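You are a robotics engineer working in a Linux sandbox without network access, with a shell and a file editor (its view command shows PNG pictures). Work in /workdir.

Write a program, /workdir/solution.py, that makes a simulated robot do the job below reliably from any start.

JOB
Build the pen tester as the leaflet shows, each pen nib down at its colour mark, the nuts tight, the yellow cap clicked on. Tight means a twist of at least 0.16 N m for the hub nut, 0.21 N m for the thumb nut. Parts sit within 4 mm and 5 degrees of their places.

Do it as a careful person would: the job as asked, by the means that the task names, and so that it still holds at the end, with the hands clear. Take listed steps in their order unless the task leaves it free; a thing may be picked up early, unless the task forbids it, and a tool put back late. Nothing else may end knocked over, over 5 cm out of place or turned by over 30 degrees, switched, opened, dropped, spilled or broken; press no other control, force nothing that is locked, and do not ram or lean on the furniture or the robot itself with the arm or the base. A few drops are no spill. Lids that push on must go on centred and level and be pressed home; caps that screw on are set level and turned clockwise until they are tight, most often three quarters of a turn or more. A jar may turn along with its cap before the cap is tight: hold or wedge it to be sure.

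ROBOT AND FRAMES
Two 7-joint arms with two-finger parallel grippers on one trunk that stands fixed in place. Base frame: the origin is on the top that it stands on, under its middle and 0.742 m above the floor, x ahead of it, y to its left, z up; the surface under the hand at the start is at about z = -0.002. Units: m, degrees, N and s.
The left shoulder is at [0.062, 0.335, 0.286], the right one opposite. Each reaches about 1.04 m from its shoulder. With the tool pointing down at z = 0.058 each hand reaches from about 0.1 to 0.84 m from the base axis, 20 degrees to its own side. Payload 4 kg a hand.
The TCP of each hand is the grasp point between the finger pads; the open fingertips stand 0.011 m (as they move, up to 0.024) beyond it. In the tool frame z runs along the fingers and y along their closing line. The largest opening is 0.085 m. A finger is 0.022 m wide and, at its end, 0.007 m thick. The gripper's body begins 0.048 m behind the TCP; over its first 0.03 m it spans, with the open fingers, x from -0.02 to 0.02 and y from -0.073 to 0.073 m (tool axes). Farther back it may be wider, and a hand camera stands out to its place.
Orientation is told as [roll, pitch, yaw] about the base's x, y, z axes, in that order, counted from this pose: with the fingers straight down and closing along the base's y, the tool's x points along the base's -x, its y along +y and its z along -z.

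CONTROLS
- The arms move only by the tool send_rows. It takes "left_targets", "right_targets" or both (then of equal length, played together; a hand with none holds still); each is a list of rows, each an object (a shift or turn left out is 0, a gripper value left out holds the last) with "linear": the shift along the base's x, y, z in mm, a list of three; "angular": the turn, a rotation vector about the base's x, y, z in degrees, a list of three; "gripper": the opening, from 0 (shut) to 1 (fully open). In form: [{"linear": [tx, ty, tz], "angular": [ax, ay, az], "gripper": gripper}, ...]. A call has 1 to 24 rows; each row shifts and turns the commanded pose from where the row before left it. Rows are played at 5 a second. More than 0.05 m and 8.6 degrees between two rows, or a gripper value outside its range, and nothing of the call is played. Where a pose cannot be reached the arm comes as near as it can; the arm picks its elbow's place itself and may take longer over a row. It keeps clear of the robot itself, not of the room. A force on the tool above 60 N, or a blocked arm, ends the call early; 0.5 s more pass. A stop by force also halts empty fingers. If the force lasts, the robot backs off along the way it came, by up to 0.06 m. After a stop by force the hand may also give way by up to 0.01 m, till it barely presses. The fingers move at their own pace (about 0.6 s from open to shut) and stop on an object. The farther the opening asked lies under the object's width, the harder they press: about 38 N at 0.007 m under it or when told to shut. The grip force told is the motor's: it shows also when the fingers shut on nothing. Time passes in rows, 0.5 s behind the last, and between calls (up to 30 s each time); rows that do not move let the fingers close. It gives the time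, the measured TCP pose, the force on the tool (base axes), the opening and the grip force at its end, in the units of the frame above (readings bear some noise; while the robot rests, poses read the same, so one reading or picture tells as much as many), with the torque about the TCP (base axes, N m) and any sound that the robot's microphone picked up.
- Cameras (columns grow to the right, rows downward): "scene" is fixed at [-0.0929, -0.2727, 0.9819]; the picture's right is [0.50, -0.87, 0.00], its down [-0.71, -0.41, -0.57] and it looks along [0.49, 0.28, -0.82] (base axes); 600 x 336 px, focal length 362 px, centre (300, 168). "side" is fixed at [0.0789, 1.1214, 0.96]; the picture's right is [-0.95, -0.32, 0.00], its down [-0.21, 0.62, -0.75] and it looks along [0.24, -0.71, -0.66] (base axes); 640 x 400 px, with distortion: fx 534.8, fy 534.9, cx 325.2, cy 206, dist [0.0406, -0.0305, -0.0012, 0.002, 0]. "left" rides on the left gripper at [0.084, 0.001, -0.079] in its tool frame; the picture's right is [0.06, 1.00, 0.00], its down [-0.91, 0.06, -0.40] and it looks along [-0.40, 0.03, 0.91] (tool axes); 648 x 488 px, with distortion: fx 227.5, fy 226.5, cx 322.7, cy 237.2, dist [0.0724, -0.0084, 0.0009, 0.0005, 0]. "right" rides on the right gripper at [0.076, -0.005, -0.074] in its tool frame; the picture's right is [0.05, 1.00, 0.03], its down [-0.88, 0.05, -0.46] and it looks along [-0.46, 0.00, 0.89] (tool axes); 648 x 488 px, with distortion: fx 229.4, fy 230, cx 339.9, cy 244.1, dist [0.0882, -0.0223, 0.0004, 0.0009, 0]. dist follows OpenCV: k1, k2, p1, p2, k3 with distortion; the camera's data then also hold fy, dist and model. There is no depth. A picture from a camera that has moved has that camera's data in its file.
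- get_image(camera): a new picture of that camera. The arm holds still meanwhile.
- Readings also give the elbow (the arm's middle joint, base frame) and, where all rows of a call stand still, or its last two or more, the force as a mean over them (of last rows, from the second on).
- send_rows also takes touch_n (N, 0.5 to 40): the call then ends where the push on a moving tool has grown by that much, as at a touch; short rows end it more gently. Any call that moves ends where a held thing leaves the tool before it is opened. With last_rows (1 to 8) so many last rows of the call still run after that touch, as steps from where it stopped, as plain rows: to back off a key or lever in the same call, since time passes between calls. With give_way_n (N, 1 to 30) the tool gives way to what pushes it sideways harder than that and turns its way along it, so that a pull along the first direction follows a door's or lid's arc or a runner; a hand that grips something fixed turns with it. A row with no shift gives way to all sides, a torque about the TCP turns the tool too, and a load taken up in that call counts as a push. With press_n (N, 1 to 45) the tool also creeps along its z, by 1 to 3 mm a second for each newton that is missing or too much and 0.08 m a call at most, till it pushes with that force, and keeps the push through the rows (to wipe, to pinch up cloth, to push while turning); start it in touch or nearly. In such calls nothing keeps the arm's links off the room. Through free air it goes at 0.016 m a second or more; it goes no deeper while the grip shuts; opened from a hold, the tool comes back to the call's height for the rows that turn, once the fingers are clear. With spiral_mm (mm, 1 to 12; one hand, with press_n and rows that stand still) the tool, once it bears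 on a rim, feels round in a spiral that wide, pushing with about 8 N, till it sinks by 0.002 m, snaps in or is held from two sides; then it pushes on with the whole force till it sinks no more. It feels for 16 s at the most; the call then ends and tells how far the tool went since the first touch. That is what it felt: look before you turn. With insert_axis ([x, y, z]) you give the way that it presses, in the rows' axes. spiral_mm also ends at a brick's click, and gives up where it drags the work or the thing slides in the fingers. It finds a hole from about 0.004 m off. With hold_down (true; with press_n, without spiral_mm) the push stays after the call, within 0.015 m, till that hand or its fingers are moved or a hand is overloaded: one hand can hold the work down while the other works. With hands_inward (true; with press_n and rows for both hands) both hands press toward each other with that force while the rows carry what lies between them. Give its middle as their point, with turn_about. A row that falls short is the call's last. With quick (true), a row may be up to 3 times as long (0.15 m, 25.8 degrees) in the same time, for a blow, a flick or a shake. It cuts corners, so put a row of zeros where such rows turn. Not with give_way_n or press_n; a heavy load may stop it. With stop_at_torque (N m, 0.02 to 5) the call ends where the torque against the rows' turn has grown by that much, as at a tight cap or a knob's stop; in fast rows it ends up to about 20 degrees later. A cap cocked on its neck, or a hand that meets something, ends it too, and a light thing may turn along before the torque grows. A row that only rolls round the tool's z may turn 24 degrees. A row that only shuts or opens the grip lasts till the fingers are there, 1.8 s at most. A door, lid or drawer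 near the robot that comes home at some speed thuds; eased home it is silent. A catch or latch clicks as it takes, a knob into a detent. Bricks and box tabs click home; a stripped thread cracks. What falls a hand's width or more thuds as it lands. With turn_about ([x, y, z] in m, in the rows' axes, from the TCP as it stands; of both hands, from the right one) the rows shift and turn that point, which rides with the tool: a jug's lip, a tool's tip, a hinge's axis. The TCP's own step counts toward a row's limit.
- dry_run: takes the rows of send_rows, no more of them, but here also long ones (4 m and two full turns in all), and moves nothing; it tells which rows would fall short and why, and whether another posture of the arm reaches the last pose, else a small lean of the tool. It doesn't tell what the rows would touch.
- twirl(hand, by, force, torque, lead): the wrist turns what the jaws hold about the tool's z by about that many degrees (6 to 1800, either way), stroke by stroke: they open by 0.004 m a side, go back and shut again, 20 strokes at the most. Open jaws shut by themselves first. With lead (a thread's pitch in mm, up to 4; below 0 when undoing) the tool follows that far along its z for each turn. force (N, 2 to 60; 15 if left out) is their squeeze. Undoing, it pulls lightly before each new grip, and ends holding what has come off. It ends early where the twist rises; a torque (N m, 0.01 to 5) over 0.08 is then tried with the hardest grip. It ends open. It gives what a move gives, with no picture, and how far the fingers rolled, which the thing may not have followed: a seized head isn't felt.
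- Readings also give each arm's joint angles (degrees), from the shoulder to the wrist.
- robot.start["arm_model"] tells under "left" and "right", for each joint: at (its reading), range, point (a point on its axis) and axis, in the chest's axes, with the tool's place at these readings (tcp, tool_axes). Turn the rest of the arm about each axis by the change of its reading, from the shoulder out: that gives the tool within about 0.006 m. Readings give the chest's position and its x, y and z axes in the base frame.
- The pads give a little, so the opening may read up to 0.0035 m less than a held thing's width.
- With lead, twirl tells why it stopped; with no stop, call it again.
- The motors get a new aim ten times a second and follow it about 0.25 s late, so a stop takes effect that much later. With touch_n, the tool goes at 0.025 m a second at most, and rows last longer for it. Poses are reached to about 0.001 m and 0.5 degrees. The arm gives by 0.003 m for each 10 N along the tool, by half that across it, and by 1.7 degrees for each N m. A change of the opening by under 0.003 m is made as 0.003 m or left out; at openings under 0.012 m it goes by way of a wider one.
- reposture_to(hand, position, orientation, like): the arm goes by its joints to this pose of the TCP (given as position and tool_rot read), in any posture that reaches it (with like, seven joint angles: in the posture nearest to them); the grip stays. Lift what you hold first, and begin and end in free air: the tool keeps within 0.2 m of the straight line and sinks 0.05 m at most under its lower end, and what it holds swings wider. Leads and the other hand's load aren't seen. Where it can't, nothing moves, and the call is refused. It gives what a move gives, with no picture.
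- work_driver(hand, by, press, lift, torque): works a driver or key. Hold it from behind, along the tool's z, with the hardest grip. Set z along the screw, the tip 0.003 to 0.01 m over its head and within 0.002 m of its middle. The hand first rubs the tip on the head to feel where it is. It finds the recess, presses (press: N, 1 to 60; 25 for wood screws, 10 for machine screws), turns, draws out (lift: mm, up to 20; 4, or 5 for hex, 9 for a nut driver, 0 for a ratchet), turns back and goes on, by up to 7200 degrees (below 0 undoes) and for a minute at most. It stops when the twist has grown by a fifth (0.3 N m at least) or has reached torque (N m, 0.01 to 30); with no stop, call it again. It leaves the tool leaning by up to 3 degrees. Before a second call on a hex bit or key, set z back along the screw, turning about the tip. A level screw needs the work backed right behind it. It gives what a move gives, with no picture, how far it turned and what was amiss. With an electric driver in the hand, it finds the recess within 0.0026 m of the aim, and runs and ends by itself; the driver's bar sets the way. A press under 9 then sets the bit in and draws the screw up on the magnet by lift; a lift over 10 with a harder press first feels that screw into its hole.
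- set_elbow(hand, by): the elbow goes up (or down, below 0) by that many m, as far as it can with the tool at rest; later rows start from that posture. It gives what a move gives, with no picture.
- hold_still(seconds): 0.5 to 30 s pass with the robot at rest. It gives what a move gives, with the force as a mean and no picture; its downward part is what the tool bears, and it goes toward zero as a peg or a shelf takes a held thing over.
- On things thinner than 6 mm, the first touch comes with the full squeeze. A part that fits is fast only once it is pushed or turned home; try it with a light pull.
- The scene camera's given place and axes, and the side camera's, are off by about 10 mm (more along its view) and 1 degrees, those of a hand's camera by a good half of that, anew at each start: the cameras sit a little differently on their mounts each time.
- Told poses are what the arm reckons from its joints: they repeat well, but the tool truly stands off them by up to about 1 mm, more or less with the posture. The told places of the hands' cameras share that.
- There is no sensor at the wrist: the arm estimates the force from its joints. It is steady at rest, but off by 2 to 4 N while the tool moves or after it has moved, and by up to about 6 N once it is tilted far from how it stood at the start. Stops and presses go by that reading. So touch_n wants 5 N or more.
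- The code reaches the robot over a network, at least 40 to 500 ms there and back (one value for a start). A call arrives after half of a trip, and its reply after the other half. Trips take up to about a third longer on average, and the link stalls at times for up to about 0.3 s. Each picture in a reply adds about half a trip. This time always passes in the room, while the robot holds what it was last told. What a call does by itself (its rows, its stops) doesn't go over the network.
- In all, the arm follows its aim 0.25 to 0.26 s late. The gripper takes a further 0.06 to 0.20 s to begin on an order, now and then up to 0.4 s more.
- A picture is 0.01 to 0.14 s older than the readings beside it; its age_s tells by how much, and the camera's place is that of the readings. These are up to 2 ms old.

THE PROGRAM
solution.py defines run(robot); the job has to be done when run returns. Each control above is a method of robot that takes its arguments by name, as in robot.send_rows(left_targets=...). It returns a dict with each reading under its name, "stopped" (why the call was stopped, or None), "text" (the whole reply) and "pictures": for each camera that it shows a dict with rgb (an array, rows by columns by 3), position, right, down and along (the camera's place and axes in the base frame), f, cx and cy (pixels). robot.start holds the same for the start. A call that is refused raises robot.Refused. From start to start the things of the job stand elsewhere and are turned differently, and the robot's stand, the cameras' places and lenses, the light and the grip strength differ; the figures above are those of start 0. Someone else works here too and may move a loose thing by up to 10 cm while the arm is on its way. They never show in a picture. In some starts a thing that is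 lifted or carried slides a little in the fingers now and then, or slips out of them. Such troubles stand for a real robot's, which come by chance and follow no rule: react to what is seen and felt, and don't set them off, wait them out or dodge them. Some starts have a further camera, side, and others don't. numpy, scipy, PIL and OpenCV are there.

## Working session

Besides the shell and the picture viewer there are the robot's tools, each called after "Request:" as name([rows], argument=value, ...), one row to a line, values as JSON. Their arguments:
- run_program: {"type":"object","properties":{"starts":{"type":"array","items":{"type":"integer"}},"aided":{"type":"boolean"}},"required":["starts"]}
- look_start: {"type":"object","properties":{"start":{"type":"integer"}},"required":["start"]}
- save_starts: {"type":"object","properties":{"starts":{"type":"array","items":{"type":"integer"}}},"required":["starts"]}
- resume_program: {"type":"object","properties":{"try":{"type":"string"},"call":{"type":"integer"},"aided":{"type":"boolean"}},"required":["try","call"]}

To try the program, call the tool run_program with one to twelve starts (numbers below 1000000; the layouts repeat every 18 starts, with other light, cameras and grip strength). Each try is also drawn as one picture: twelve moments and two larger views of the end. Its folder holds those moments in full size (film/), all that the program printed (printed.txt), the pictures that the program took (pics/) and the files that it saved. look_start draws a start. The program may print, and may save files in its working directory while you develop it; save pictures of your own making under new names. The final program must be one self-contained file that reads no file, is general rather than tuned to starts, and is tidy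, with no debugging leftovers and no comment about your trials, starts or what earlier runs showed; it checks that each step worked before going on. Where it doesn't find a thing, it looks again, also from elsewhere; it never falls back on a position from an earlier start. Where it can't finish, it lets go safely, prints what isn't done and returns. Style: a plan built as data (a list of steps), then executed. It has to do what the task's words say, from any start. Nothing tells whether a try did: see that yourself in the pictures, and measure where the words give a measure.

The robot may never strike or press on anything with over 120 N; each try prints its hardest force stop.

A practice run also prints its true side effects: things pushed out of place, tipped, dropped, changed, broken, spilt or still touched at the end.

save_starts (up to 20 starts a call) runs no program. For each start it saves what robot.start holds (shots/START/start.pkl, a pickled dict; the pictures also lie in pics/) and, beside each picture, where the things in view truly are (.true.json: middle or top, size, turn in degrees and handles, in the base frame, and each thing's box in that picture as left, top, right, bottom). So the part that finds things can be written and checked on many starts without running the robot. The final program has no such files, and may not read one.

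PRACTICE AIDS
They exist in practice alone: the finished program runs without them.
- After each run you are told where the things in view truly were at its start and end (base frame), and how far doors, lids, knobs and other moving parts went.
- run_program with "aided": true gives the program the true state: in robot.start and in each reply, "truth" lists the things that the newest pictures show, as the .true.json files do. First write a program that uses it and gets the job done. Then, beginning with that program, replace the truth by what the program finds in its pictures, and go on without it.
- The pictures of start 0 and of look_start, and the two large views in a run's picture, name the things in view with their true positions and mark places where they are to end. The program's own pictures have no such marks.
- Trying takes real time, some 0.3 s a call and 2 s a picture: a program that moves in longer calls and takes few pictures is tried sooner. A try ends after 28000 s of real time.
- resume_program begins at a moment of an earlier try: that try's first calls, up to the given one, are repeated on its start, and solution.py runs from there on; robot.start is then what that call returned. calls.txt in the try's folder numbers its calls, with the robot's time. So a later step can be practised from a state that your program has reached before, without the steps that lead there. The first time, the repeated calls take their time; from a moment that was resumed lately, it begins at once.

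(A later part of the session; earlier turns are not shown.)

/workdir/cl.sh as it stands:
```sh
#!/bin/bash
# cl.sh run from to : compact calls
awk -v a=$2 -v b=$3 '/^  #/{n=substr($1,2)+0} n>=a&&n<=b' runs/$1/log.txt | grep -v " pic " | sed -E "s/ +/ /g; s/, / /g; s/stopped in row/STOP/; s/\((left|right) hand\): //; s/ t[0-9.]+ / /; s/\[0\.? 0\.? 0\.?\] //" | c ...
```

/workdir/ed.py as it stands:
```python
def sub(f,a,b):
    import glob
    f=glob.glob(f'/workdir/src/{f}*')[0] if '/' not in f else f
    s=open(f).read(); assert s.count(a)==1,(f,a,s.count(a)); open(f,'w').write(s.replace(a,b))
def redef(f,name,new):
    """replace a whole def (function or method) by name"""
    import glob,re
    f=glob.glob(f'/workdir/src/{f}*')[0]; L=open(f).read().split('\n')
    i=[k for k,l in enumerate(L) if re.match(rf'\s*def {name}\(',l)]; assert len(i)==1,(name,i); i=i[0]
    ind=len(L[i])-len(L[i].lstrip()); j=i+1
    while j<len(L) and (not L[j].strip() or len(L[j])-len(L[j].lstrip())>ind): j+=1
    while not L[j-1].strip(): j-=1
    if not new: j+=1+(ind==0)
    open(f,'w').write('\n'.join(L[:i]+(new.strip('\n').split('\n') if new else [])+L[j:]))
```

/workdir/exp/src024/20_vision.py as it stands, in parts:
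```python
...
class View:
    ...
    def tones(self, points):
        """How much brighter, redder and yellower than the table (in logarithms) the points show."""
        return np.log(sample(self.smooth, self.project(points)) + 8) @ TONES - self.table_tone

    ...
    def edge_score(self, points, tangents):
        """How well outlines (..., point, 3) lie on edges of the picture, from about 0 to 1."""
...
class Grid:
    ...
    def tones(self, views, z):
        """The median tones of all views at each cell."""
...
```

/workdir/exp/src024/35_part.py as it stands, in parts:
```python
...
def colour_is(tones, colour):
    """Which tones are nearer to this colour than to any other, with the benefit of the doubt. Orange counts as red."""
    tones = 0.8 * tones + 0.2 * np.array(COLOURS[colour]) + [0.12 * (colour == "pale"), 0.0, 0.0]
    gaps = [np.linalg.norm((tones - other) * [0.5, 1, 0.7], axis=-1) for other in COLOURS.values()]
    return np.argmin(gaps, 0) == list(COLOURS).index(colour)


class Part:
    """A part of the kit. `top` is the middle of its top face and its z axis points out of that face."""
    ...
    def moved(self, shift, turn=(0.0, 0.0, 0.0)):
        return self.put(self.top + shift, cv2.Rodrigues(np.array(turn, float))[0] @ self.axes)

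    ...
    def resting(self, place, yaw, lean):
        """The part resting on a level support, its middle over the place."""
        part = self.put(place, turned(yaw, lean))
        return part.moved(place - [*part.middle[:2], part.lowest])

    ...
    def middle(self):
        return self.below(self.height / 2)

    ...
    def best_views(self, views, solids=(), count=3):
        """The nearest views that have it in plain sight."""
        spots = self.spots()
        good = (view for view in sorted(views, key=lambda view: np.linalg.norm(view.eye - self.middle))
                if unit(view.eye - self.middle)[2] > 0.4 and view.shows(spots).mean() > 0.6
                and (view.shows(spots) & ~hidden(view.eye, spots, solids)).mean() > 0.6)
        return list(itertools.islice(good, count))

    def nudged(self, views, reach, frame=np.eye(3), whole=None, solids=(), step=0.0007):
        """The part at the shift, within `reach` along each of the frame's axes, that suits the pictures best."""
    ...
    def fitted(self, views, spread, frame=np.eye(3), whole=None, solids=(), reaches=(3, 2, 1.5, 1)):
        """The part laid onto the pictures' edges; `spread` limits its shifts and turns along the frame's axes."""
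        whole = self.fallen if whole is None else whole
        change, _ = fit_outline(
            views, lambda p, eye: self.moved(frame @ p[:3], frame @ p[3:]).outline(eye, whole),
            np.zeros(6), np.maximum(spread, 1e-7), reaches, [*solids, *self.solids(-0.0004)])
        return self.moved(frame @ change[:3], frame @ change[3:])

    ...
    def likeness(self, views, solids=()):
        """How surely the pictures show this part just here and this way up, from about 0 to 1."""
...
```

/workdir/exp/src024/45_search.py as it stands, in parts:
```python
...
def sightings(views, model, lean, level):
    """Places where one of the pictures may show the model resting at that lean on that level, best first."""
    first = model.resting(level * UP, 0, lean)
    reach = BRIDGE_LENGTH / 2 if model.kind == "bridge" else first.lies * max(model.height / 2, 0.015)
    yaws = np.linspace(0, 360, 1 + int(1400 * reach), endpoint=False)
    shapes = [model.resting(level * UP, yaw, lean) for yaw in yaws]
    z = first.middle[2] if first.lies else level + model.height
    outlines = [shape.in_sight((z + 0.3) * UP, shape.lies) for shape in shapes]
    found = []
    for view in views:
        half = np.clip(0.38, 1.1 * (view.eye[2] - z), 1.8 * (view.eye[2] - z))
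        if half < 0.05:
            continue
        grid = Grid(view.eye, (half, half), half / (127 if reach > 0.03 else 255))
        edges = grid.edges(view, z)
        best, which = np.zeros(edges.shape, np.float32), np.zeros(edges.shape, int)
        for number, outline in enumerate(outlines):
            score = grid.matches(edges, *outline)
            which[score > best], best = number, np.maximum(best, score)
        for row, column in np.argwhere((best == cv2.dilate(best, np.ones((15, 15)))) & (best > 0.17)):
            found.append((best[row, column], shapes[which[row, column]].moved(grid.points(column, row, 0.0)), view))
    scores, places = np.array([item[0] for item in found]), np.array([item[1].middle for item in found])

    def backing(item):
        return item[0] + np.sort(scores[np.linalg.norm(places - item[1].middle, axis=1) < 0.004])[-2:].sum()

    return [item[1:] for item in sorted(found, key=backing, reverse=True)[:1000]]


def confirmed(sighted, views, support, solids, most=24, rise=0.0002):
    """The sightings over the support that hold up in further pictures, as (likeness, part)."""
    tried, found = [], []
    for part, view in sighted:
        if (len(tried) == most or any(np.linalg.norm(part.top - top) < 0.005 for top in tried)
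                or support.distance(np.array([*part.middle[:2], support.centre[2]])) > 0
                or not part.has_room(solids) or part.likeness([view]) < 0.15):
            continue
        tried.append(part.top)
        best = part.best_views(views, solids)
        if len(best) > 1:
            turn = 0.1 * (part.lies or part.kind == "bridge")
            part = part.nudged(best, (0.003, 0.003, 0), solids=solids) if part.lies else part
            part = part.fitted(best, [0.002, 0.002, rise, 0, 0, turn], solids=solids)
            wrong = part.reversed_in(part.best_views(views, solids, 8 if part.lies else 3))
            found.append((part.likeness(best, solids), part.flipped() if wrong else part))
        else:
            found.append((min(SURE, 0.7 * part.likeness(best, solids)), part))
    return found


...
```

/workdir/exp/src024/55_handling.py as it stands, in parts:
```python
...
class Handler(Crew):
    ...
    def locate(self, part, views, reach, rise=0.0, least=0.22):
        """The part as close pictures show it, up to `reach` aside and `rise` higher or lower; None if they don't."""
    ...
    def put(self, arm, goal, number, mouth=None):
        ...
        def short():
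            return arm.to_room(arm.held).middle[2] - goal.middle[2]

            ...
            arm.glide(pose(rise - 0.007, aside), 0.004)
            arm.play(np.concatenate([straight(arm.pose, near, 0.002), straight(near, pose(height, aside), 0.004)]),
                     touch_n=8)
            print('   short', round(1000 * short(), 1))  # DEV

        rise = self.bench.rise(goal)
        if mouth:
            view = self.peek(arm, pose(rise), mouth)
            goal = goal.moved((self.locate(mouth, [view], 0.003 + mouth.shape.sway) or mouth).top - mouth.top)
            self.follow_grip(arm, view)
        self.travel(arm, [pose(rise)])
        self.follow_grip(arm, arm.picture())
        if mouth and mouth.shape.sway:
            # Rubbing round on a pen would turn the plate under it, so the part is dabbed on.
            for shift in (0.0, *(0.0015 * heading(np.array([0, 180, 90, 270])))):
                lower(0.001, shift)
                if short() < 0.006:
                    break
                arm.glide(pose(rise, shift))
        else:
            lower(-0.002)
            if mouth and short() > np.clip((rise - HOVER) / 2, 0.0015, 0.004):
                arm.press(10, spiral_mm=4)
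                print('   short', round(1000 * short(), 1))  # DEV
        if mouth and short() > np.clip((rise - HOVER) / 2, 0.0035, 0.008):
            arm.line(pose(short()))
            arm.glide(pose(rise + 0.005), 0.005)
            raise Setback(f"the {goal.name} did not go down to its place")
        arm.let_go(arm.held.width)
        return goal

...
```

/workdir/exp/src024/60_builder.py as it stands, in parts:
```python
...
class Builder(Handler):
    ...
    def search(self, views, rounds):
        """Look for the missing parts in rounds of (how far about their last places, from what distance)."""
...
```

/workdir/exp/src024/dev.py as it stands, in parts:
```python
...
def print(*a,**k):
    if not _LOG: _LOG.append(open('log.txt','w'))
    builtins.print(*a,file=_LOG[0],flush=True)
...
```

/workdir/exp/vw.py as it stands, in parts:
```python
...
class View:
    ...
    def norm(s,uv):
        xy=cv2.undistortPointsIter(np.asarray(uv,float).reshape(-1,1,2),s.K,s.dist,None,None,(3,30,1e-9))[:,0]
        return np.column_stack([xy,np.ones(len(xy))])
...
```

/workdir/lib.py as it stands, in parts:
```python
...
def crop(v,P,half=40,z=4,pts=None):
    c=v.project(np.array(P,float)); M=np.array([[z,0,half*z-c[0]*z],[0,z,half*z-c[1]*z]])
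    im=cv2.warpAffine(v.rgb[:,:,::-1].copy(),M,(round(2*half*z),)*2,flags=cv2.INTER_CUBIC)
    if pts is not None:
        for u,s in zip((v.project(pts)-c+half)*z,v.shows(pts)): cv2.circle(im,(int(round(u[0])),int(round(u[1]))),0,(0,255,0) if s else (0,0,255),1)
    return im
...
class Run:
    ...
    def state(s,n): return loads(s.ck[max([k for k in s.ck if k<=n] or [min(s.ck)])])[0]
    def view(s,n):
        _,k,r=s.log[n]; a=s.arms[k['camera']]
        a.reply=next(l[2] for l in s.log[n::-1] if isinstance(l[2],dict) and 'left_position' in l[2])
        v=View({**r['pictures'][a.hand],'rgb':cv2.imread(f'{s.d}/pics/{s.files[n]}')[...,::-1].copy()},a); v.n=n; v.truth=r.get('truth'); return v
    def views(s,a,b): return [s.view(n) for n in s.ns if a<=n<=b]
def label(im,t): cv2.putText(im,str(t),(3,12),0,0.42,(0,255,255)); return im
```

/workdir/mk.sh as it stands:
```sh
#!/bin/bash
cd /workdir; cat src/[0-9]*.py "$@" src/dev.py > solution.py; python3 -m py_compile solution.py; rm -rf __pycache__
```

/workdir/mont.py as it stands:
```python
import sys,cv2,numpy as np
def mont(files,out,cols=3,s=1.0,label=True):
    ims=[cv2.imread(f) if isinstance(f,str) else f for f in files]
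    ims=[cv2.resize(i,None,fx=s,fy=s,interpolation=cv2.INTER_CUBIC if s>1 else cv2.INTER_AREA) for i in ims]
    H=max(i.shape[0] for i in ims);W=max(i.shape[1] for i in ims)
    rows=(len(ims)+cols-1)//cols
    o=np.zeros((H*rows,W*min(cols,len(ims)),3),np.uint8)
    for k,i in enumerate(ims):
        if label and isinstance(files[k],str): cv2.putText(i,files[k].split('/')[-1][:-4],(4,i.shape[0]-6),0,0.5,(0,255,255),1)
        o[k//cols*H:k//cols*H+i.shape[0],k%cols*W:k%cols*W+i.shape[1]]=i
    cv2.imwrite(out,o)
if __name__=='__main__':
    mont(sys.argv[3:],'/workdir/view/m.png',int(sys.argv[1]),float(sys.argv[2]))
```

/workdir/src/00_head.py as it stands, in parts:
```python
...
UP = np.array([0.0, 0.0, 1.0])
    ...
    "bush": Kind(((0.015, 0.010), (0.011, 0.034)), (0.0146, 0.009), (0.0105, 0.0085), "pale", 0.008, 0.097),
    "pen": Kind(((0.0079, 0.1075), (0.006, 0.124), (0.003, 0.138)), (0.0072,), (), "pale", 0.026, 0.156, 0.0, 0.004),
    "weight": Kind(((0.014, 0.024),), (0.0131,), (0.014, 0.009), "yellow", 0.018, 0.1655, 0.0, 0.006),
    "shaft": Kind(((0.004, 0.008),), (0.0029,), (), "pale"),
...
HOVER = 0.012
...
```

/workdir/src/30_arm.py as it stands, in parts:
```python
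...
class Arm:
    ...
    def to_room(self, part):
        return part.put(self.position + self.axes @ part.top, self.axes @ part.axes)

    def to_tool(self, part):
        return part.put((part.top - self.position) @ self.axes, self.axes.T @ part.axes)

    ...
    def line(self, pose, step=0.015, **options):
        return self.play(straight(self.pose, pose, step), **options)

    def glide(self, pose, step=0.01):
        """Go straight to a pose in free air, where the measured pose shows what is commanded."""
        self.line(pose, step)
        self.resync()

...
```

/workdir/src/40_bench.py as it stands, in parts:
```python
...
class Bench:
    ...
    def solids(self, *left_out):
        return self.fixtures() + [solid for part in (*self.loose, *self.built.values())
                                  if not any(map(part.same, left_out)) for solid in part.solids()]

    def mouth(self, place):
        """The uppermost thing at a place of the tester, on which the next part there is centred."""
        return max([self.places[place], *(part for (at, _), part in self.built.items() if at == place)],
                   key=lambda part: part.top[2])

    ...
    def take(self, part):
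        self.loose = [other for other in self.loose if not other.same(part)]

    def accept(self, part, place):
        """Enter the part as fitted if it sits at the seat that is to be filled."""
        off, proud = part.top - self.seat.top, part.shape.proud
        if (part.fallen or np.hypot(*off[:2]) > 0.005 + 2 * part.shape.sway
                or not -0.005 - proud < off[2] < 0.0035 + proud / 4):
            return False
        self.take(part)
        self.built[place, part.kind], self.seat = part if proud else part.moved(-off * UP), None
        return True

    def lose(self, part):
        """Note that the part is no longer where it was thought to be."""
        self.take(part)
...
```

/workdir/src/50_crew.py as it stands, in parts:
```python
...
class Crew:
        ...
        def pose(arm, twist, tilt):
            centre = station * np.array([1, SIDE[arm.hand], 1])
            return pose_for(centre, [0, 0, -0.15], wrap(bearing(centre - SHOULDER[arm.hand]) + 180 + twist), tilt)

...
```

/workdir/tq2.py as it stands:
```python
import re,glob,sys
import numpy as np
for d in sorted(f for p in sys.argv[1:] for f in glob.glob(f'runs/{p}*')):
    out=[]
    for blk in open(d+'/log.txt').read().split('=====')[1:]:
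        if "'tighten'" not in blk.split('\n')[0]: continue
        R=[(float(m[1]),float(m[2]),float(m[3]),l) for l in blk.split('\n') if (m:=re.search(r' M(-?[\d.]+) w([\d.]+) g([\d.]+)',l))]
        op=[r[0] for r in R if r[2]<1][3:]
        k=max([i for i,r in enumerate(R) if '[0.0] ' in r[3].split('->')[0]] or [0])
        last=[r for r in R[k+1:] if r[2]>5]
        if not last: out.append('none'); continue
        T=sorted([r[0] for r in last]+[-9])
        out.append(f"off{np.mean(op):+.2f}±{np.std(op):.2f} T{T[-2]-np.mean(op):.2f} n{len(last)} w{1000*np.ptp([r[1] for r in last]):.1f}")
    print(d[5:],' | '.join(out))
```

View /workdir/view/a.png

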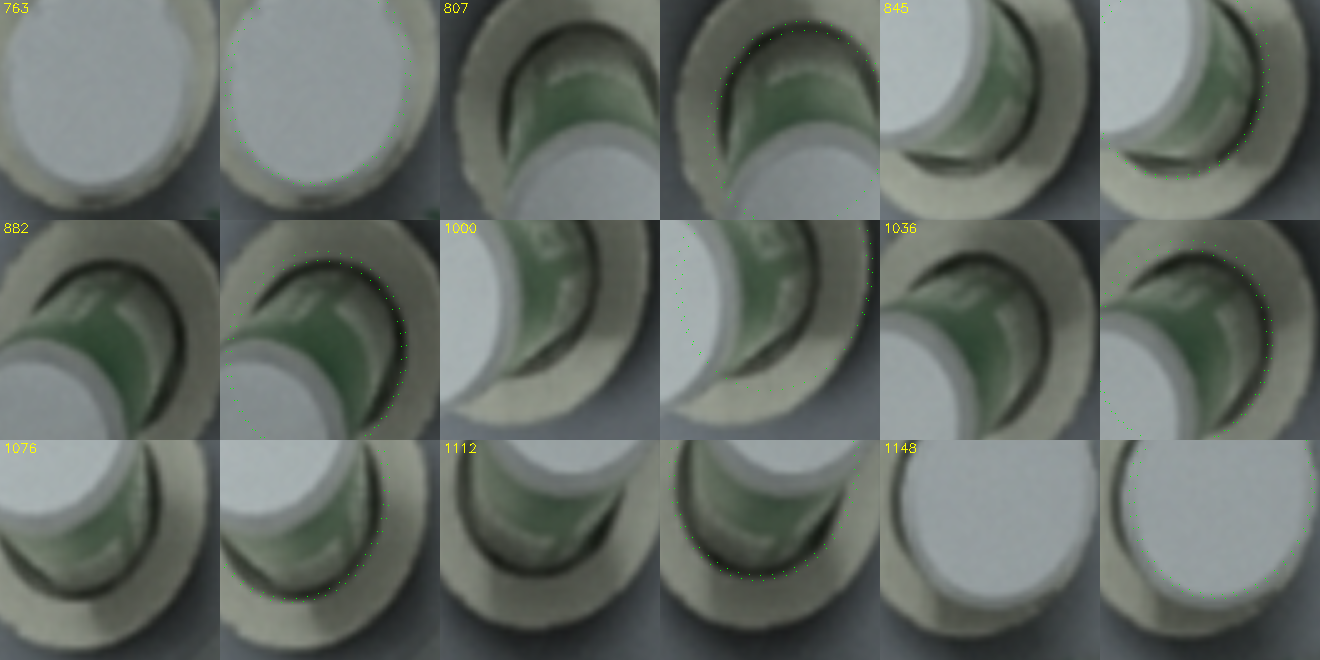

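```bash
cd /workdir && cat > t46.py <<'E'
from lib import *
R=Run('025_start39'); ims=[]
for n in (763,807,1112,1148): print(n,[(t['name'][:6],t['tilt']) for t in R.log[n][2]['truth'] if t['name'] in('test pen','guide bush')],[t.get('turn') for t in R.log[n][2]['truth'] if t['name']=='test plate'])
for n in (763,765,809):
    v=R.view(n); ims.append(label(crop(v,R.arms[v.hand].position-0.02*UP,73.33,1.5),n))
for a,b in ((1238,1490),(1526,1753)):
    L=[]
    for n in R.ns:
        if a<=n<=b:
            r=R.log[n][2]; T=[t for t in r['truth'] if t['name']=='pen weight' and t['centre'][2]<0.1]
            if T: L.append((np.linalg.norm(np.array(T[0]['centre'])-[*r['pictures'].values()][0]['position']),n,T[0]))
    L.sort(key=lambda x:x[0]); print(L[0][2])
    for d,n,t in L[:7+(a>1300)]: ims.append(label(crop(R.view(n),t['centre'],36.67,3),n))
ims+=[ims[0]*0]*(-len(ims)%6)
cv2.imwrite('view/a.png',np.vstack([np.hstack(ims[i:i+6]) for i in range(0,len(ims),6)]))
E
python3 t46.py; grep -n -A22 "def set_upright" exp/src022/60_builder.py; sed -n '/^class Grid/,/^def /p' src/20_vision.py
```

```text
763 [('guide ', 0), ('test p', 0), ('guide ', 0), ('test p', 1), ('guide ', 0), ('test p', 0)] [None]
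807 [('guide ', 4), ('test p', 0), ('guide ', 0), ('test p', 0), ('guide ', 0), ('test p', 6)] [None]
1112 [('guide ', 5), ('test p', 1), ('guide ', 0), ('test p', 2), ('guide ', 0), ('test p', 8)] [None]
1148 [('guide ', 0), ('test p', 1), ('guide ', 0), ('test p', 2), ('guide ', 0), ('test p', 2)] [None]
{'name': 'pen weight', 'centre': [0.326, -0.006, 0.012], 'size': [0.03, 0.03, 0.026], 'yaw': -48.0, 'tilt': 90, 'foot_top_z': [-0.004, 0.027]}
{'name': 'pen weight', 'centre': [0.262, -0.021, 0.012], 'size': [0.03, 0.03, 0.026], 'yaw': 180.0, 'tilt': 90, 'foot_top_z': [-0.008, 0.031]}
class Grid:
    """A level patch of the room, cut into cells, into which pictures are redrawn as seen from above."""

    def __init__(self, centre, half, step, axes=None):
        self.centre, self.step = np.array([centre[0], centre[1], 0.0]), step
        self.axes = np.eye(3) if axes is None else axes
        self.size = tuple(8 * math.ceil(reach / step / 4) for reach in half)

    def points(self, columns, rows, z):
        x, y = (columns - (self.size[0] - 1) / 2) * self.step, (rows - (self.size[1] - 1) / 2) * self.step
        return self.centre + np.stack([x, y, 0 * x + z], -1) @ self.axes.T

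    def cells(self, z, every=1):
        return self.points(*np.meshgrid(*(np.arange((every - 1) / 2, n, every) for n in self.size)), z)

    def redraw(self, view, z):
        """The picture laid onto the plane at height z, and its pixels per metre (0 where it shows nothing)."""
        points = self.cells(z, 4)
        pixels, way = view.project(points), view.eye - points
        detail = view.shows(points, pixels) * view.focal[0] * np.maximum(way[..., 2], 0) / (way ** 2).sum(-1)
        pixels, detail = (cv2.resize(a.astype(np.float32), self.size) for a in (pixels, detail))
        return cv2.remap(view.smooth, pixels, None, cv2.INTER_LINEAR, borderMode=cv2.BORDER_REPLICATE), detail

    def tones(self, views, z):
        """The median tones of all views at each cell."""
        layers = []
        for view in views:
            image, detail = self.redraw(view, z)
            layers.append(np.where(detail[..., None] > 50, np.log(image + 8) @ TONES - view.table_tone, np.inf))
        layers = np.sort(layers, 0)
        middle = np.take_along_axis(layers, np.isfinite(layers).sum(0)[None] // 2, 0)[0]
        return np.where(np.isfinite(middle), middle, 0).astype(np.float32)

    def edges(self, view, z):
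        """The spectrum of the edge directions on the plane at height z, taken as complex doubled angles."""
        image, detail = self.redraw(view, z)
        image = cv2.GaussianBlur(image, (0, 0), 0.6)
        dx, dy = (cv2.Scharr(image, -1, *order, scale=1 / 32) for order in ((1, 0), (0, 1)))
        xx, yy, xy = (np.einsum("ijk,ijk->ij", a, b) for a, b in ((dx, dx), (dy, dy), (dx, dy)))
        return fft.fft2((xx - yy + 2j * xy) * (detail > 50) / (xx + yy + 30))

    def matches(self, edges, points, tangents):
        """How well an outline about the origin fits the edge directions when moved to each cell."""
        columns, rows = ((points @ self.axes)[:, :2] / self.step).round().astype(int).T
        doubled = -((tangents @ self.axes)[:, :2] @ [1, 1j]) ** 2
        kernel = np.zeros(edges.shape, np.complex64)
        np.add.at(kernel, (rows, columns), doubled / np.abs(doubled).sum())
        return fft.ifft2(edges * fft.fft2(kernel).conj()).real
```

View /workdir/view/a.png

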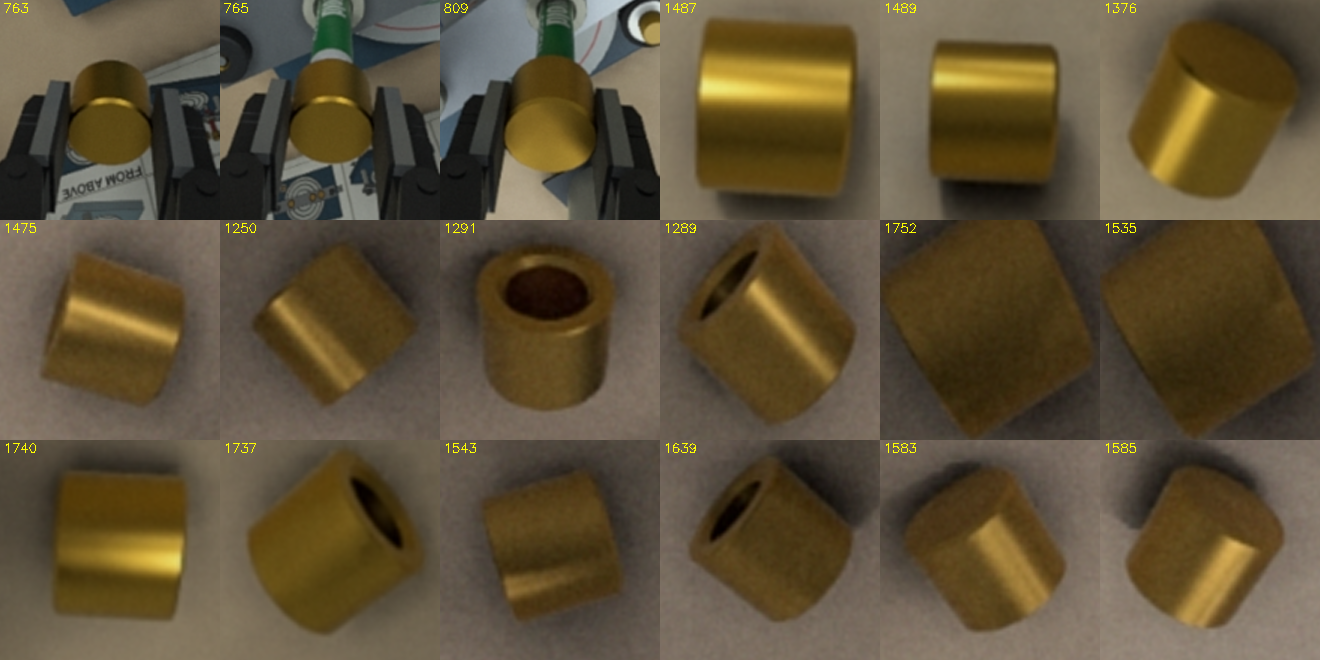

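```bash
cd /workdir && cat > t47.py <<'E'
from lib import *
R=Run('025_start39')
for a,b,c,yaw in ((1238,1291,[0.326,-0.006],None),(1536,1585,[0.262,-0.021],None)):
    B=R.state(a).bench; V=R.views(a,b); m=Part('weight',B.scale,B.origin); B.loose=[p for p in B.loose if p.kind!='weight']; S=B.solids()
    print(len(V),B.level,B.scale,[ (h,a.camera_fix) for h,a in R.arms.items()])
    out=[]
    for y in range(0,360,15):
        p=m.resting(np.array([*c,B.level]),y,90); best=p.best_views(V,S)
        p=p.nudged(best,(0.003,0.003,0),solids=S).fitted(best,[0.002,0.002,0.0002,0,0,0.1],solids=S)
        out.append((round(p.likeness(best,S),2),round(p.yaw),p.middle,[v.n for v in best],[round(float(p.edge_score(v,True,S)),2) for v in best],colour_is(p.tones(best,S),'yellow').mean(),p.tones(best,S).mean(0)))
    for o in sorted(out,key=lambda o:-o[0])[:3]: print(*o)
    s=sightings(V,m,90,B.level)
    print([(i,round(p.yaw),v.n,round(float(p.likeness([v])),2)) for i,(p,v) in enumerate(s) if np.linalg.norm(p.middle[:2]-c)<0.01][:20])
    print(sorted([(round(float(l),2),round(p.yaw),p.middle.round(3).tolist()) for l,p in confirmed(s,V,B.table,S)])[::-1][:4])
E
python3 t47.py
```

```text
23 -0.0029784718874629607 1.0726848377433509 [('right', array([-0.0025,  0.0011, -0.0182, -0.0036, -0.0102,  0.0057])), ('left', array([ 0.0009,  0.0108, -0.0014, -0.0061, -0.    ,  0.0049]))]
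0.36 39 [ 0.3274 -0.0068  0.012 ] [1250, 1291, 1287] [0.31, 0.34, 0.41] 1.0 [-0.5801  0.1635  0.6605]
0.35 38 [ 0.3275 -0.0069  0.0121] [1250, 1291, 1287] [0.31, 0.34, 0.4] 1.0 [-0.5842  0.1638  0.6629]
0.29 -142 [ 0.3269 -0.0073  0.012 ] [1250, 1291, 1287] [0.32, 0.37, 0.45] 1.0 [-0.5989  0.1605  0.6431]
[(1, -49, 1276, 0.22), (2, -49, 1267, 0.25), (3, -229, 1278, 0.13), (4, -49, 1241, 0.26), (5, -33, 1283, 0.27), (6, -229, 1258, 0.12), (7, -229, 1243, 0.11), (8, -49, 1256, 0.28), (9, -49, 1289, 0.15), (10, -49, 1246, 0.2), (11, -49, 1252, 0.23), (12, -49, 1285, 0.11), (13, -229, 1254, 0.09), (14, -49, 1250, 0.15), (15, -49, 1260, 0.23), (16, -147, 1248, 0.08), (17, -49, 1287, 0.06), (19, 49, 1269, 0.05), (20, -147, 1263, 0.08)]
[(0.19, -51, [0.331, -0.008, 0.012]), (0.17, -49, [0.325, -0.007, 0.012]), (0.11, -33, [0.334, -0.01, 0.012]), (0.11, -49, [0.336, -0.014, 0.012])]
22 -0.0029784718874629607 1.0726848377433509 [('right', array([-0.0025,  0.0011, -0.0182, -0.0036, -0.0102,  0.0057])), ('left', array([ 0.0009,  0.0108, -0.0014, -0.0061, -0.    ,  0.0049]))]
0.31 -94 [ 0.263  -0.0214  0.012 ] [1543, 1583, 1585] [0.25, 0.35, 0.38] 1.0 [-0.5252  0.1641  0.6076]
0.31 -89 [ 0.2635 -0.0219  0.0119] [1543, 1583, 1585] [0.26, 0.37, 0.38] 1.0 [-0.5399  0.1597  0.5871]
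0.31 -86 [ 0.2635 -0.0215  0.012 ] [1543, 1583, 1585] [0.26, 0.35, 0.39] 1.0 [-0.5335  0.1632  0.6017]
[(2, 0, 1555, 0.28), (3, 0, 1560, 0.22), (5, 0, 1539, 0.23), (7, 0, 1547, 0.2), (8, -180, 1575, 0.17), (9, -180, 1537, 0.13), (10, -262, 1553, 0.12), (11, 82, 1572, 0.12), (12, -180, 1558, 0.05), (13, -98, 1569, 0.11), (14, -180, 1581, 0.03), (15, -180, 1583, 0.06), (16, -180, 1541, 0.11), (17, 0, 1551, 0.21), (18, 82, 1564, 0.03), (20, 0, 1543, 0.18), (21, 0, 1585, 0.06), (23, -262, 1577, 0.05), (25, 0, 1549, 0.18)]
[(0.16, -2, [0.262, -0.02, 0.012]), (0.15, -1, [0.267, -0.023, 0.012]), (0.1, -180, [0.27, -0.023, 0.012]), (0.06, -192, [0.275, -0.028, 0.012])]
```

```bash
cd /workdir && cat > t48.py <<'E'
import re,glob,numpy as np,sys
for d in sorted(sum((glob.glob(f'runs/{a}*') for a in sys.argv[1:]),[])):
    s=''
    for l in open(d+'/log.txt'):
        m=re.match(r'  #(\d+)',l)
        if m: n=int(m[1]); s=''
        m=re.search(r'-> \[[^\]]*\] \[[^,]*, ([^,]*),',l)
        if m: tilt=m[1]
        if l.startswith('====='): step=re.search(r"part='?([^',]*)",l)[1]
        if 'SLID' in l: s=l.strip()
        m=re.match(r"\s+grip \('TRUE', \[([^\]]*)\], (\d+)",l)
        if m:
            v=np.array(m[1].split(','),float)
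            if s or np.linalg.norm(v)>4: print(d[5:],n,step,tilt,s,v,m[2])
E
python3 t48.py 017 018 019 021 022 023 024 025
```

```text
017_start50 381 bridge 0.0  [-0.8  0.5  4.4] 0
017_start50 383 bridge 0.0 SLID 4.5 [-1.  -0.1 -0.4] 0
018_start42 1095 weight 0.3  [-11.   -0.3  11.8] 89
018_start42 1102 weight 0.1  [-12.6  -0.    7.3] 90
018_start42 1109 weight 0.1  [-12.1   0.1   7.3] 90
018_start42 1116 weight -0.2  [-12.9  -0.3   7.5] 90
018_start42 1123 weight 0.1  [-13.2  -0.4   7.1] 90
018_start42 1130 None -0.1  [-13.5  -0.3   6.5] 90
018_start42 1137 None 0.3  [-14.4  -0.3   5.1] 90
018_start42 1144 None 0.0  [-13.5   0.2   5.3] 90
018_start42 1151 None 0.0  [-13.7   0.2   4.6] 90
018_start42 1158 None -0.1  [-14.6  -0.1   4.8] 90
018_start42 1165 None 0.2  [-13.6  -0.4   4. ] 90
018_start42 1172 None 0.2  [-14.1  -0.4   4.3] 90
018_start51 1110 pillar -0.2  [-8.2 -0.5 -0.1] 90
018_start53 238 wheel 0.1  [11.3  0.1  4.1] 62
018_start53 240 wheel 0.1  [11.2  0.7  3.1] 62
018_start53 248 wheel 0.1  [11.7  0.2  2.5] 63
018_start53 256 wheel 0.2  [11.2 -0.   1.9] 64
018_start53 263 wheel 0.0  [11.7 -0.1  1.9] 64
018_start53 270 wheel 0.0  [11.4 -0.1  2.8] 64
018_start53 277 wheel 0.3  [11.6 -0.1  2.4] 64
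018_start53 284 wheel 0.1  [11.2 -0.7  2.2] 64
018_start53 291 plate -0.2  [11.4 -0.2  2.1] 64
018_start53 298 plate 0.3  [10.9 -0.4  1.9] 65
018_start53 305 plate -0.3  [11.4 -0.4  1.9] 65
018_start53 312 plate -0.3  [11.5 -0.6  1.5] 65
018_start53 319 plate 0.0  [11.6 -0.3  1.7] 65
018_start53 326 plate -0.2  [11.8 -0.6  1.2] 65
018_start53 333 plate -0.3  [10.6 -0.5  1.2] 65
019_start55 211 wheel -9.9 SLID 5.0 [1.5 0.1 0.7] 1
019_start55 419 bridge 0.1 SLID 7.0 [-0.9 -0.2 -1.6] 0
019_start56 1022 weight 0.2 SLID 12.0 [ 0.6  0.4 -0.6] 0
019_start58 385 pillar 60.2 SLID 5.0 [ 1.2  1.1 -3. ] 1
019_start59 870 green pen 20.3  [2.7 1.  4.3] 40
019_start59 872 green pen 60.5  [2.4 0.7 3.7] 0
019_start59 1063 red pen -12.0  [-1.2 -0.1  4.3] 23
019_start59 1065 red pen -34.3  [-0.9 -0.9  4.1] 1
019_start61 865 blue pen 0.3  [ 8.4  0.2 -0.2] 6
019_start61 867 blue pen 0.4  [ 8.1  1.1 -0.7] 6
019_start61 875 blue pen 0.2  [10.1 -0.5 -1.3] 7
019_start61 888 blue pen -0.6  [ 7.1  0.2 -1. ] 3
019_start61 890 blue pen -0.7  [ 6.5  0.6 -0.3] 3
019_start61 1011 weight -39.9 SLID 15.5 [-3.7  0.6  0.8] 180
019_start65 339 pillar 0.2 SLID 5.0 [ 0.2 -0.1 -1.2] 1
019_start68 484 green pen 20.3  [-1.6  3.4  2.2] 40
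019_start68 612 red pen -0.5  [ 2.8  0.7 -3.5] 90
019_start68 789 weight -40.0  [-8.7 -0.6  7.7] 90
022_start90 664 green pen 0.4  [2.7 0.2 5.8] 86
023_start95 384 bridge 0.1 SLID 6.0 [ 0.3  0.2 -0.9] 0
024_start66 344 bridge 0.0 SLID 5.5 [-0.6 -0.5 -0.6] 0
025_start25 750 weight -0.4 SLID 14.5 [-0.8  1.4 -1.5] 1
025_start39 763 weight -0.3  [-7.5  0.1 12.4] 1
025_start39 765 weight -0.4  [-6.9 -0.6 12.2] 0
025_start39 786 weight -0.1  [-2.1  0.2  8.3] 41
025_start39 908 weight 0.2  [-0.1 -0.8  4.1] 2
025_start39 1498 weight -35.2  [ 4.7 -0.4  6.3] 93
025_start39 1500 weight -34.5  [ 3.5 -0.4  5. ] 92
025_start39 1521 weight -34.6  [2.3 0.2 5.5] 92
025_start98 135 wheel -9.6 SLID 13.5 [ 0.3 -0.2  0.4] 2
```

```bash
cd /workdir && python3 - <<'E'
from ed import *
sub('45','        if half < 0.05:\n','        if half < max(0.05, reach):\n')
sub('45','''            part = part.nudged(best, (0.003, 0.003, 0), solids=solids) if part.lies else part
''','''            if part.lies:
                # From above, a short part looks much the same when it lies crosswise.
                ways = [part.resting(np.array([*part.middle[:2], part.lowest]), part.yaw + by, part.lean)
                        for by in range(0, 360, 90 if part.height < 3 * part.radius else 360)]
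                part = max((way.nudged(best, (0.003, 0.003, 0), solids=solids) for way in ways),
                           key=lambda way: way.likeness(best, solids))
''')
sub('55','''self.locate(mouth, [view], 0.003 + mouth.shape.sway) or mouth)''','''self.locate(mouth, [view], 0.003 + mouth.shape.sway) or mouth)''')
sub('55','''                if short() < 0.006:
                    break
                arm.glide(pose(rise, shift))
''','''                if not 0.008 < short() < rise - HOVER + 0.005:
                    break
                arm.glide(pose(rise, shift))
            upright = (mouth.top - goal.top) * [1, 1, 0]
            if short() < 0.008 and np.linalg.norm(upright) > 0.0035:
                goal = goal.moved(upright)
                arm.line(pose(0.001), 0.002, touch_n=15)
                print('   UPRIGHT', upright, short())  # DEV
''')
sub('55','''            arm.line(pose(short()))
            arm.glide(pose(rise + 0.005), 0.005)
''','''            arm.held = arm.to_tool(arm.to_room(arm.held).moved(min(0.0, rise - HOVER - short()) * UP))
            arm.line(pose(short()))
            arm.glide(pose(rise + 0.005), 0.005)
''')
sub('00','"pale", 0.026, 0.156, 0.0, 0.004)','"pale", 0.026, 0.156, 0.0, 0.009)')
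sub('00','"yellow", 0.018, 0.1655, 0.0, 0.006)','"yellow", 0.018, 0.1655, 0.0, 0.009)')
redef('40','accept','''
    def accept(self, part, place):
        """Enter the part as fitted if it sits at the seat. A leaning pen will be set upright along with its weight."""
        off, proud = part.top - self.seat.top, part.shape.proud
        if (part.fallen or np.hypot(*off[:2]) > 0.005 + part.shape.sway * (part.kind == "pen")
                or not -0.005 - proud < off[2] < 0.0035 + proud / 4):
            return False
        self.take(part)
        self.built[place, part.kind] = self.seat if part.shape.sway else part if proud else part.moved(-off * UP)
        self.seat = None
        return True
''')
E
python3 t47.py | grep '^\[(0\.'
cat > t49.py <<'E'
from lib import *
D=[];W=[];P=[]
for d in sorted(glob.glob('runs/02[345]*')):
    R=Run(d[5:]); b=R.state(1e9); bush={k[0]:p for k,p in b.bench.built.items() if k[1]=='bush'}
    for k,n,part,seen,ns in R.notes:
        if k=='locate' and part.kind in('pen','weight') and part.top[2]>0.17 and part.lean<1:
            ax=min(bush.values(),key=lambda p:np.linalg.norm(p.top-part.top)).top
            bb=R.state(n); V=[R.view(i) for i in ns]
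            import lib; lib.print=lambda *a:0
            p0=part.moved((ax-part.top)*[1,1,0]) if len(ns)==1 else part
            s=bb.locate(p0,V,0.012,0 if len(ns)==1 else 0.004,least=0)
            e=1000*np.linalg.norm(s.top-seen.top); o=1000*np.linalg.norm((s.top-ax)[:2])
            (W if part.kind=='weight' else P).append(o)
            if e>0.7 or o>4: print(d[5:],n,part.name,len(ns),round(e,1),round(o,1))
print(np.percentile(W,[50,90,99,100]),np.percentile(P,[50,90,99,100]))
E
time python3 t49.py
```

```text
[(0.36, 39, [0.327, -0.007, 0.012]), (0.36, 39, [0.327, -0.007, 0.012]), (0.24, 41, [0.33, -0.011, 0.012]), (0.13, -121, [0.333, -0.011, 0.012])]
[(0.31, -89, [0.263, -0.022, 0.012]), (0.31, -89, [0.263, -0.022, 0.012]), (0.17, -90, [0.268, -0.022, 0.012]), (0.07, -12, [0.275, -0.028, 0.012])]
023_start88 987 weight 2 2.7 2.1
023_start92 750 weight 2 0.0 4.2
024_start22 762 green pen 1 0.8 2.3
025_start25 750 green pen 1 1.2 0.9
025_start39 845 green pen 1 7.3 9.2
025_start39 882 green pen 1 9.0 9.4
025_start39 1000 green pen 1 12.2 9.8
025_start39 1036 green pen 1 9.9 10.5
025_start39 1076 green pen 1 7.4 10.2
025_start39 1112 green pen 1 8.1 11.3
025_start98 678 weight 2 1.4 3.4
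025_start98 696 weight 2 1.5 2.9
[2.3427 3.3904 3.806  4.1754] [ 1.0907  2.4085 10.3078 11.2704]
real	1m25.300s
user	1m23.370s
sys	0m4.434s
```

```bash
cd /workdir && python3 - <<'E'
from ed import *
sub('00','"yellow", 0.018, 0.1655, 0.0, 0.009)','"yellow", 0.018, 0.1655, 0.0, 0.006)')
E
./cl.sh 025_start98 523 525 170; ./cl.sh 025_start78 153 166 170;  ./cl.sh 025_start25 116 130 170; python3 tq2.py 025 | cut -c1-150
```

```text
 #523 l 3 [44.7] -> [0.2721 0.545 0.2054] [-0.1 20.0 -126.6] F[-3.5 -1.2 1.1] M-0.09 w0.0452 g0.1 q[-15 -6 24 137 15 30 -26] 
 #524 l 6 [44.7] -> [0.2714 0.5442 0.2054] [-0.2 14.4 -173.1] F[-3.1 -1.1 -0.6] M-0.02 w0.0452 g0.1 q[32 -10 82 131 1 40 43] 
 #525 l reposture_to -> [0.2716 0.5444 0.2056] [0.1 14.2 -172.9] F[-3.3 -0.4 -1.4] M0.15 w0.0452 g0.1 q[-33 0 24 130 -16 42 61] 
 #153 l 12 [26.6 61.8 0. ] [31.2] -> [0.2999 0.3343 0.1416] [0.1 2.1 -96.3] F[-0.2 -0.2 -0.1] M-0.1 w0.0312 g0.1 q[11 7 11 137 1 36 -85] 
 #154 l 13 [ 7.1 79.6 -46.6] [31.2] -> [0.3072 0.4142 0.094] [0.3 10.0 -9.9] F[0.2 1.0 0.3] M0.25 w0.0312 g0.1 q[8 23 28 130 -9 38 -143] 
 locate cap [1. 0.5 0. ] 0.38
 #156 l 5 [-38.4 7.4 -30. ] -> [0.2697 0.4211 0.0649] [0.2 9.9 -9.9] F[-0.5 0.7 1.3] M0.1 w0.0312 g0.0 q[3 26 26 138 -12 28 -137] 
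 locate cap [0.4 0.1 0. ] 0.31
 #158 l 9 [ -6.9 1.2 -39.4] {'touch_n': 10} -> [0.2688 0.4212 0.0542] [0.1 9.8 -9.9] F[-0.6 0.6 0.4] M0.11 w0.0312 g0.1 q[1 28 24 138 -14 25 -135] ["STOP 5 the force on t
 #159 l 1 [35.2] -> [0.2673 0.4218 0.0541] [0.2 9.8 -9.9] F[-0.8 1.0 -1.1] M0.08 w0.0351 g0.1 q[1 28 25 139 -14 25 -135] 
 #160 l 4 [ 6.7 -1.2 39.4] -> [0.2734 0.4205 0.0938] [0.2 9.7 -9.9] F[-0.1 0.0 -2.6] M-0.18 w0.0351 g0.1 q[7 21 30 136 -9 35 -140] 
fit cap at the shaft: the fingers did not get hold of the cap
===== Step(action='fit' part='cap' place='shaft') try 1 call 160
 #161 l reposture_to -> [0.2734 0.4204 0.094] [0.0 9.9 -9.9] F[-0.4 0.4 -0.5] M0.06 w0.0351 g0.0 q[-15 20 3 135 6 35 -158] 
 #162 l 11 [ 19.9 -46.8 105. ] [85.0] -> [0.2931 0.3735 0.1988] [0.1 15.2 -60.0] F[-0.8 0.8 -1.2] M0.09 w0.0852 g0.1 q[-2 6 -8 126 15 59 -135] 
 #164 l 7 [ 68.2 -103.7 -14.5] [85.0] -> [0.3615 0.2691 0.1838] [0.1 15.2 -59.9] F[-0.9 0.0 -0.7] M0.11 w0.0852 g0.0 q[9 18 -15 112 16 63 -153] 
 #166 l 9 [ 64.3 140.8 67.7] [85.0] -> [0.4256 0.4115 0.2514] [-0.2 15.1 -15.0] F[-0.3 -0.1 0.3] M0.02 w0.0852 g0.0 q[-7 22 1 91 5 81 -158] 
 #116 l 9 [51.6] -> [0.4364 -0.1751 0.1504] [0.1 -9.6 -113.5] F[-1.7 0.0 -0.1] M-0.23 w0.0513 g0.0 q[54 48 11 63 -19 66 -106] 
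 #117 l 18 [-227. -254.7 -54.8] [51.6] -> [0.2088 -0.4301 0.0942] [0.2 -15.1 -99.9] F[-2.2 0.5 -1.4] M0.16 w0.0513 g0.1 q[80 68 17 32 -23 68 -150] 
 locate bearing [0.7 1.7 0. ] 0.49
 #119 l 4 [ 0.6 1.7 -30. ] -> [0.2097 -0.4294 0.0669] [0.2 -15.2 -100.0] F[-1.3 1.0 -0.5] M0.23 w0.0513 g0.0 q[81 69 16 35 -23 64 -149] 
 locate bearing [ 0. -0.5 0. ] 0.47
 #121 l 9 [ -1.7 -8.8 -41. ] {'touch_n': 10} -> [0.2081 -0.4367 0.0221] [-0.2 -15.0 -99.9] F[-1.8 0.2 -1.8] M-0.1 w0.0513 g0.1 q[80 74 16 32 -24 62 -149] 
 #122 l 1 [55.3] -> [0.2076 -0.4363 0.0237] [-0.2 -14.8 -99.9] F[-2.0 0.4 -1.5] M0.14 w0.0552 g0.1 q[80 74 16 32 -24 63 -149] 
 #123 l 5 [ 1.8 10.2 38.6] -> [0.2099 -0.4264 0.0616] [-0.3 -14.8 -99.8] F[-1.6 0.9 -0.9] M-0.1 w0.0552 g0.0 q[80 69 16 35 -23 64 -148] 
fit bearing at the spindle: the fingers did not get hold of the bearing
===== Step(action='fit' part='bearing' place='spindle') try 1 call 123
 #124 l 15 [ 15.5 107. 82.2] [85.0] -> [0.2251 -0.3194 0.1441] [-0.1 -5.3 -152.0] F[-1.4 0.3 0.4] M-0.15 w0.0851 g0.0 q[75 58 6 43 -10 79 -98] 
 #125 l 8 [85.0] -> [0.2251 -0.3188 0.1441] [0.1 5.5 144.6] F[-1.7 0.0 0.0] M-0.17 w0.0851 g0.0 q[76 54 -2 50 6 72 -44] 
 #126 l 7 [85.0] -> [0.2258 -0.3195 0.1455] [0.0 14.9 89.7] F[-0.8 1.4 -0.1] M-0.1 w0.0851 g0.2 q[65 48 -19 67 13 52 8] 
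 #128 l 7 [ -2.1 -126.5 -5.3] [85.0] -> [0.2231 -0.4468 0.1395] [-0.1 30.0 89.7] F[-2.2 -0.6 -2.5] M0.05 w0.0851 g0.0 q[68 58 -20 54 13 40 8] 
 #130 l 5 [62.5 47. 23.7] [85.0] -> [0.2858 -0.3991 0.1625] [0.0 30.3 72.8] F[-1.5 0.2 -1.9] M0.01 w0.0851 g0.0 q[52 58 -33 53 11 49 36] 
025_start21 off-0.01±0.06 T0.56 n5 w0.3 | off+0.03±0.07 T0.46 n3 w0.5 | off+0.03±0.06 T0.51 n4 w0.5
025_start24 off+0.07±0.07 T0.44 n4 w0.4 | off+0.08±0.08 T0.49 n3 w0.0 | off+0.13±0.09 T0.44 n9 w1.2
025_start25 off-0.05±0.08 T0.46 n6 w1.1 | off+0.01±0.12 T0.45 n12 w0.9 | off+0.01±0.08 T0.50 n4 w0.5
025_start29 off+0.06±0.08 T0.58 n6 w0.7 | off+0.06±0.14 T0.46 n6 w0.7 | off+0.09±0.07 T0.49 n7 w1.1
025_start31 off+0.09±0.07 T0.45 n2 w0.5 | off+0.10±0.06 T0.28 n20 w1.0 | off+0.06±0.09 T0.35 n20 w1.0
025_start39 off+0.06±0.07 T0.55 n7 w1.4 | off-0.12±0.08 T0.46 n5 w0.8 | off-0.15±0.08 T0.58 n7 w1.2
025_start69 off-0.03±0.06 T0.54 n2 w0.0 | off-0.03±0.05 T0.46 n7 w0.6 | off+0.00±0.08 T0.49 n3 w0.0
025_start78 off+0.02±0.08 T0.45 n9 w0.6 | off-0.07±0.07 T0.49 n2 w0.0 | off-0.01±0.08 T0.49 n20 w1.2
025_start98 off-0.17±0.07 T0.53 n2 w0.4 | off+0.03±0.09 T0.48 n5 w0.4 | off+0.02±0.06 T0.50 n2 w0.0
```

```bash
cd /workdir && ./mk.sh; df -h /workdir | tail -1
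```

```text
/dev/vda        252G   11G   71G  14% /
```

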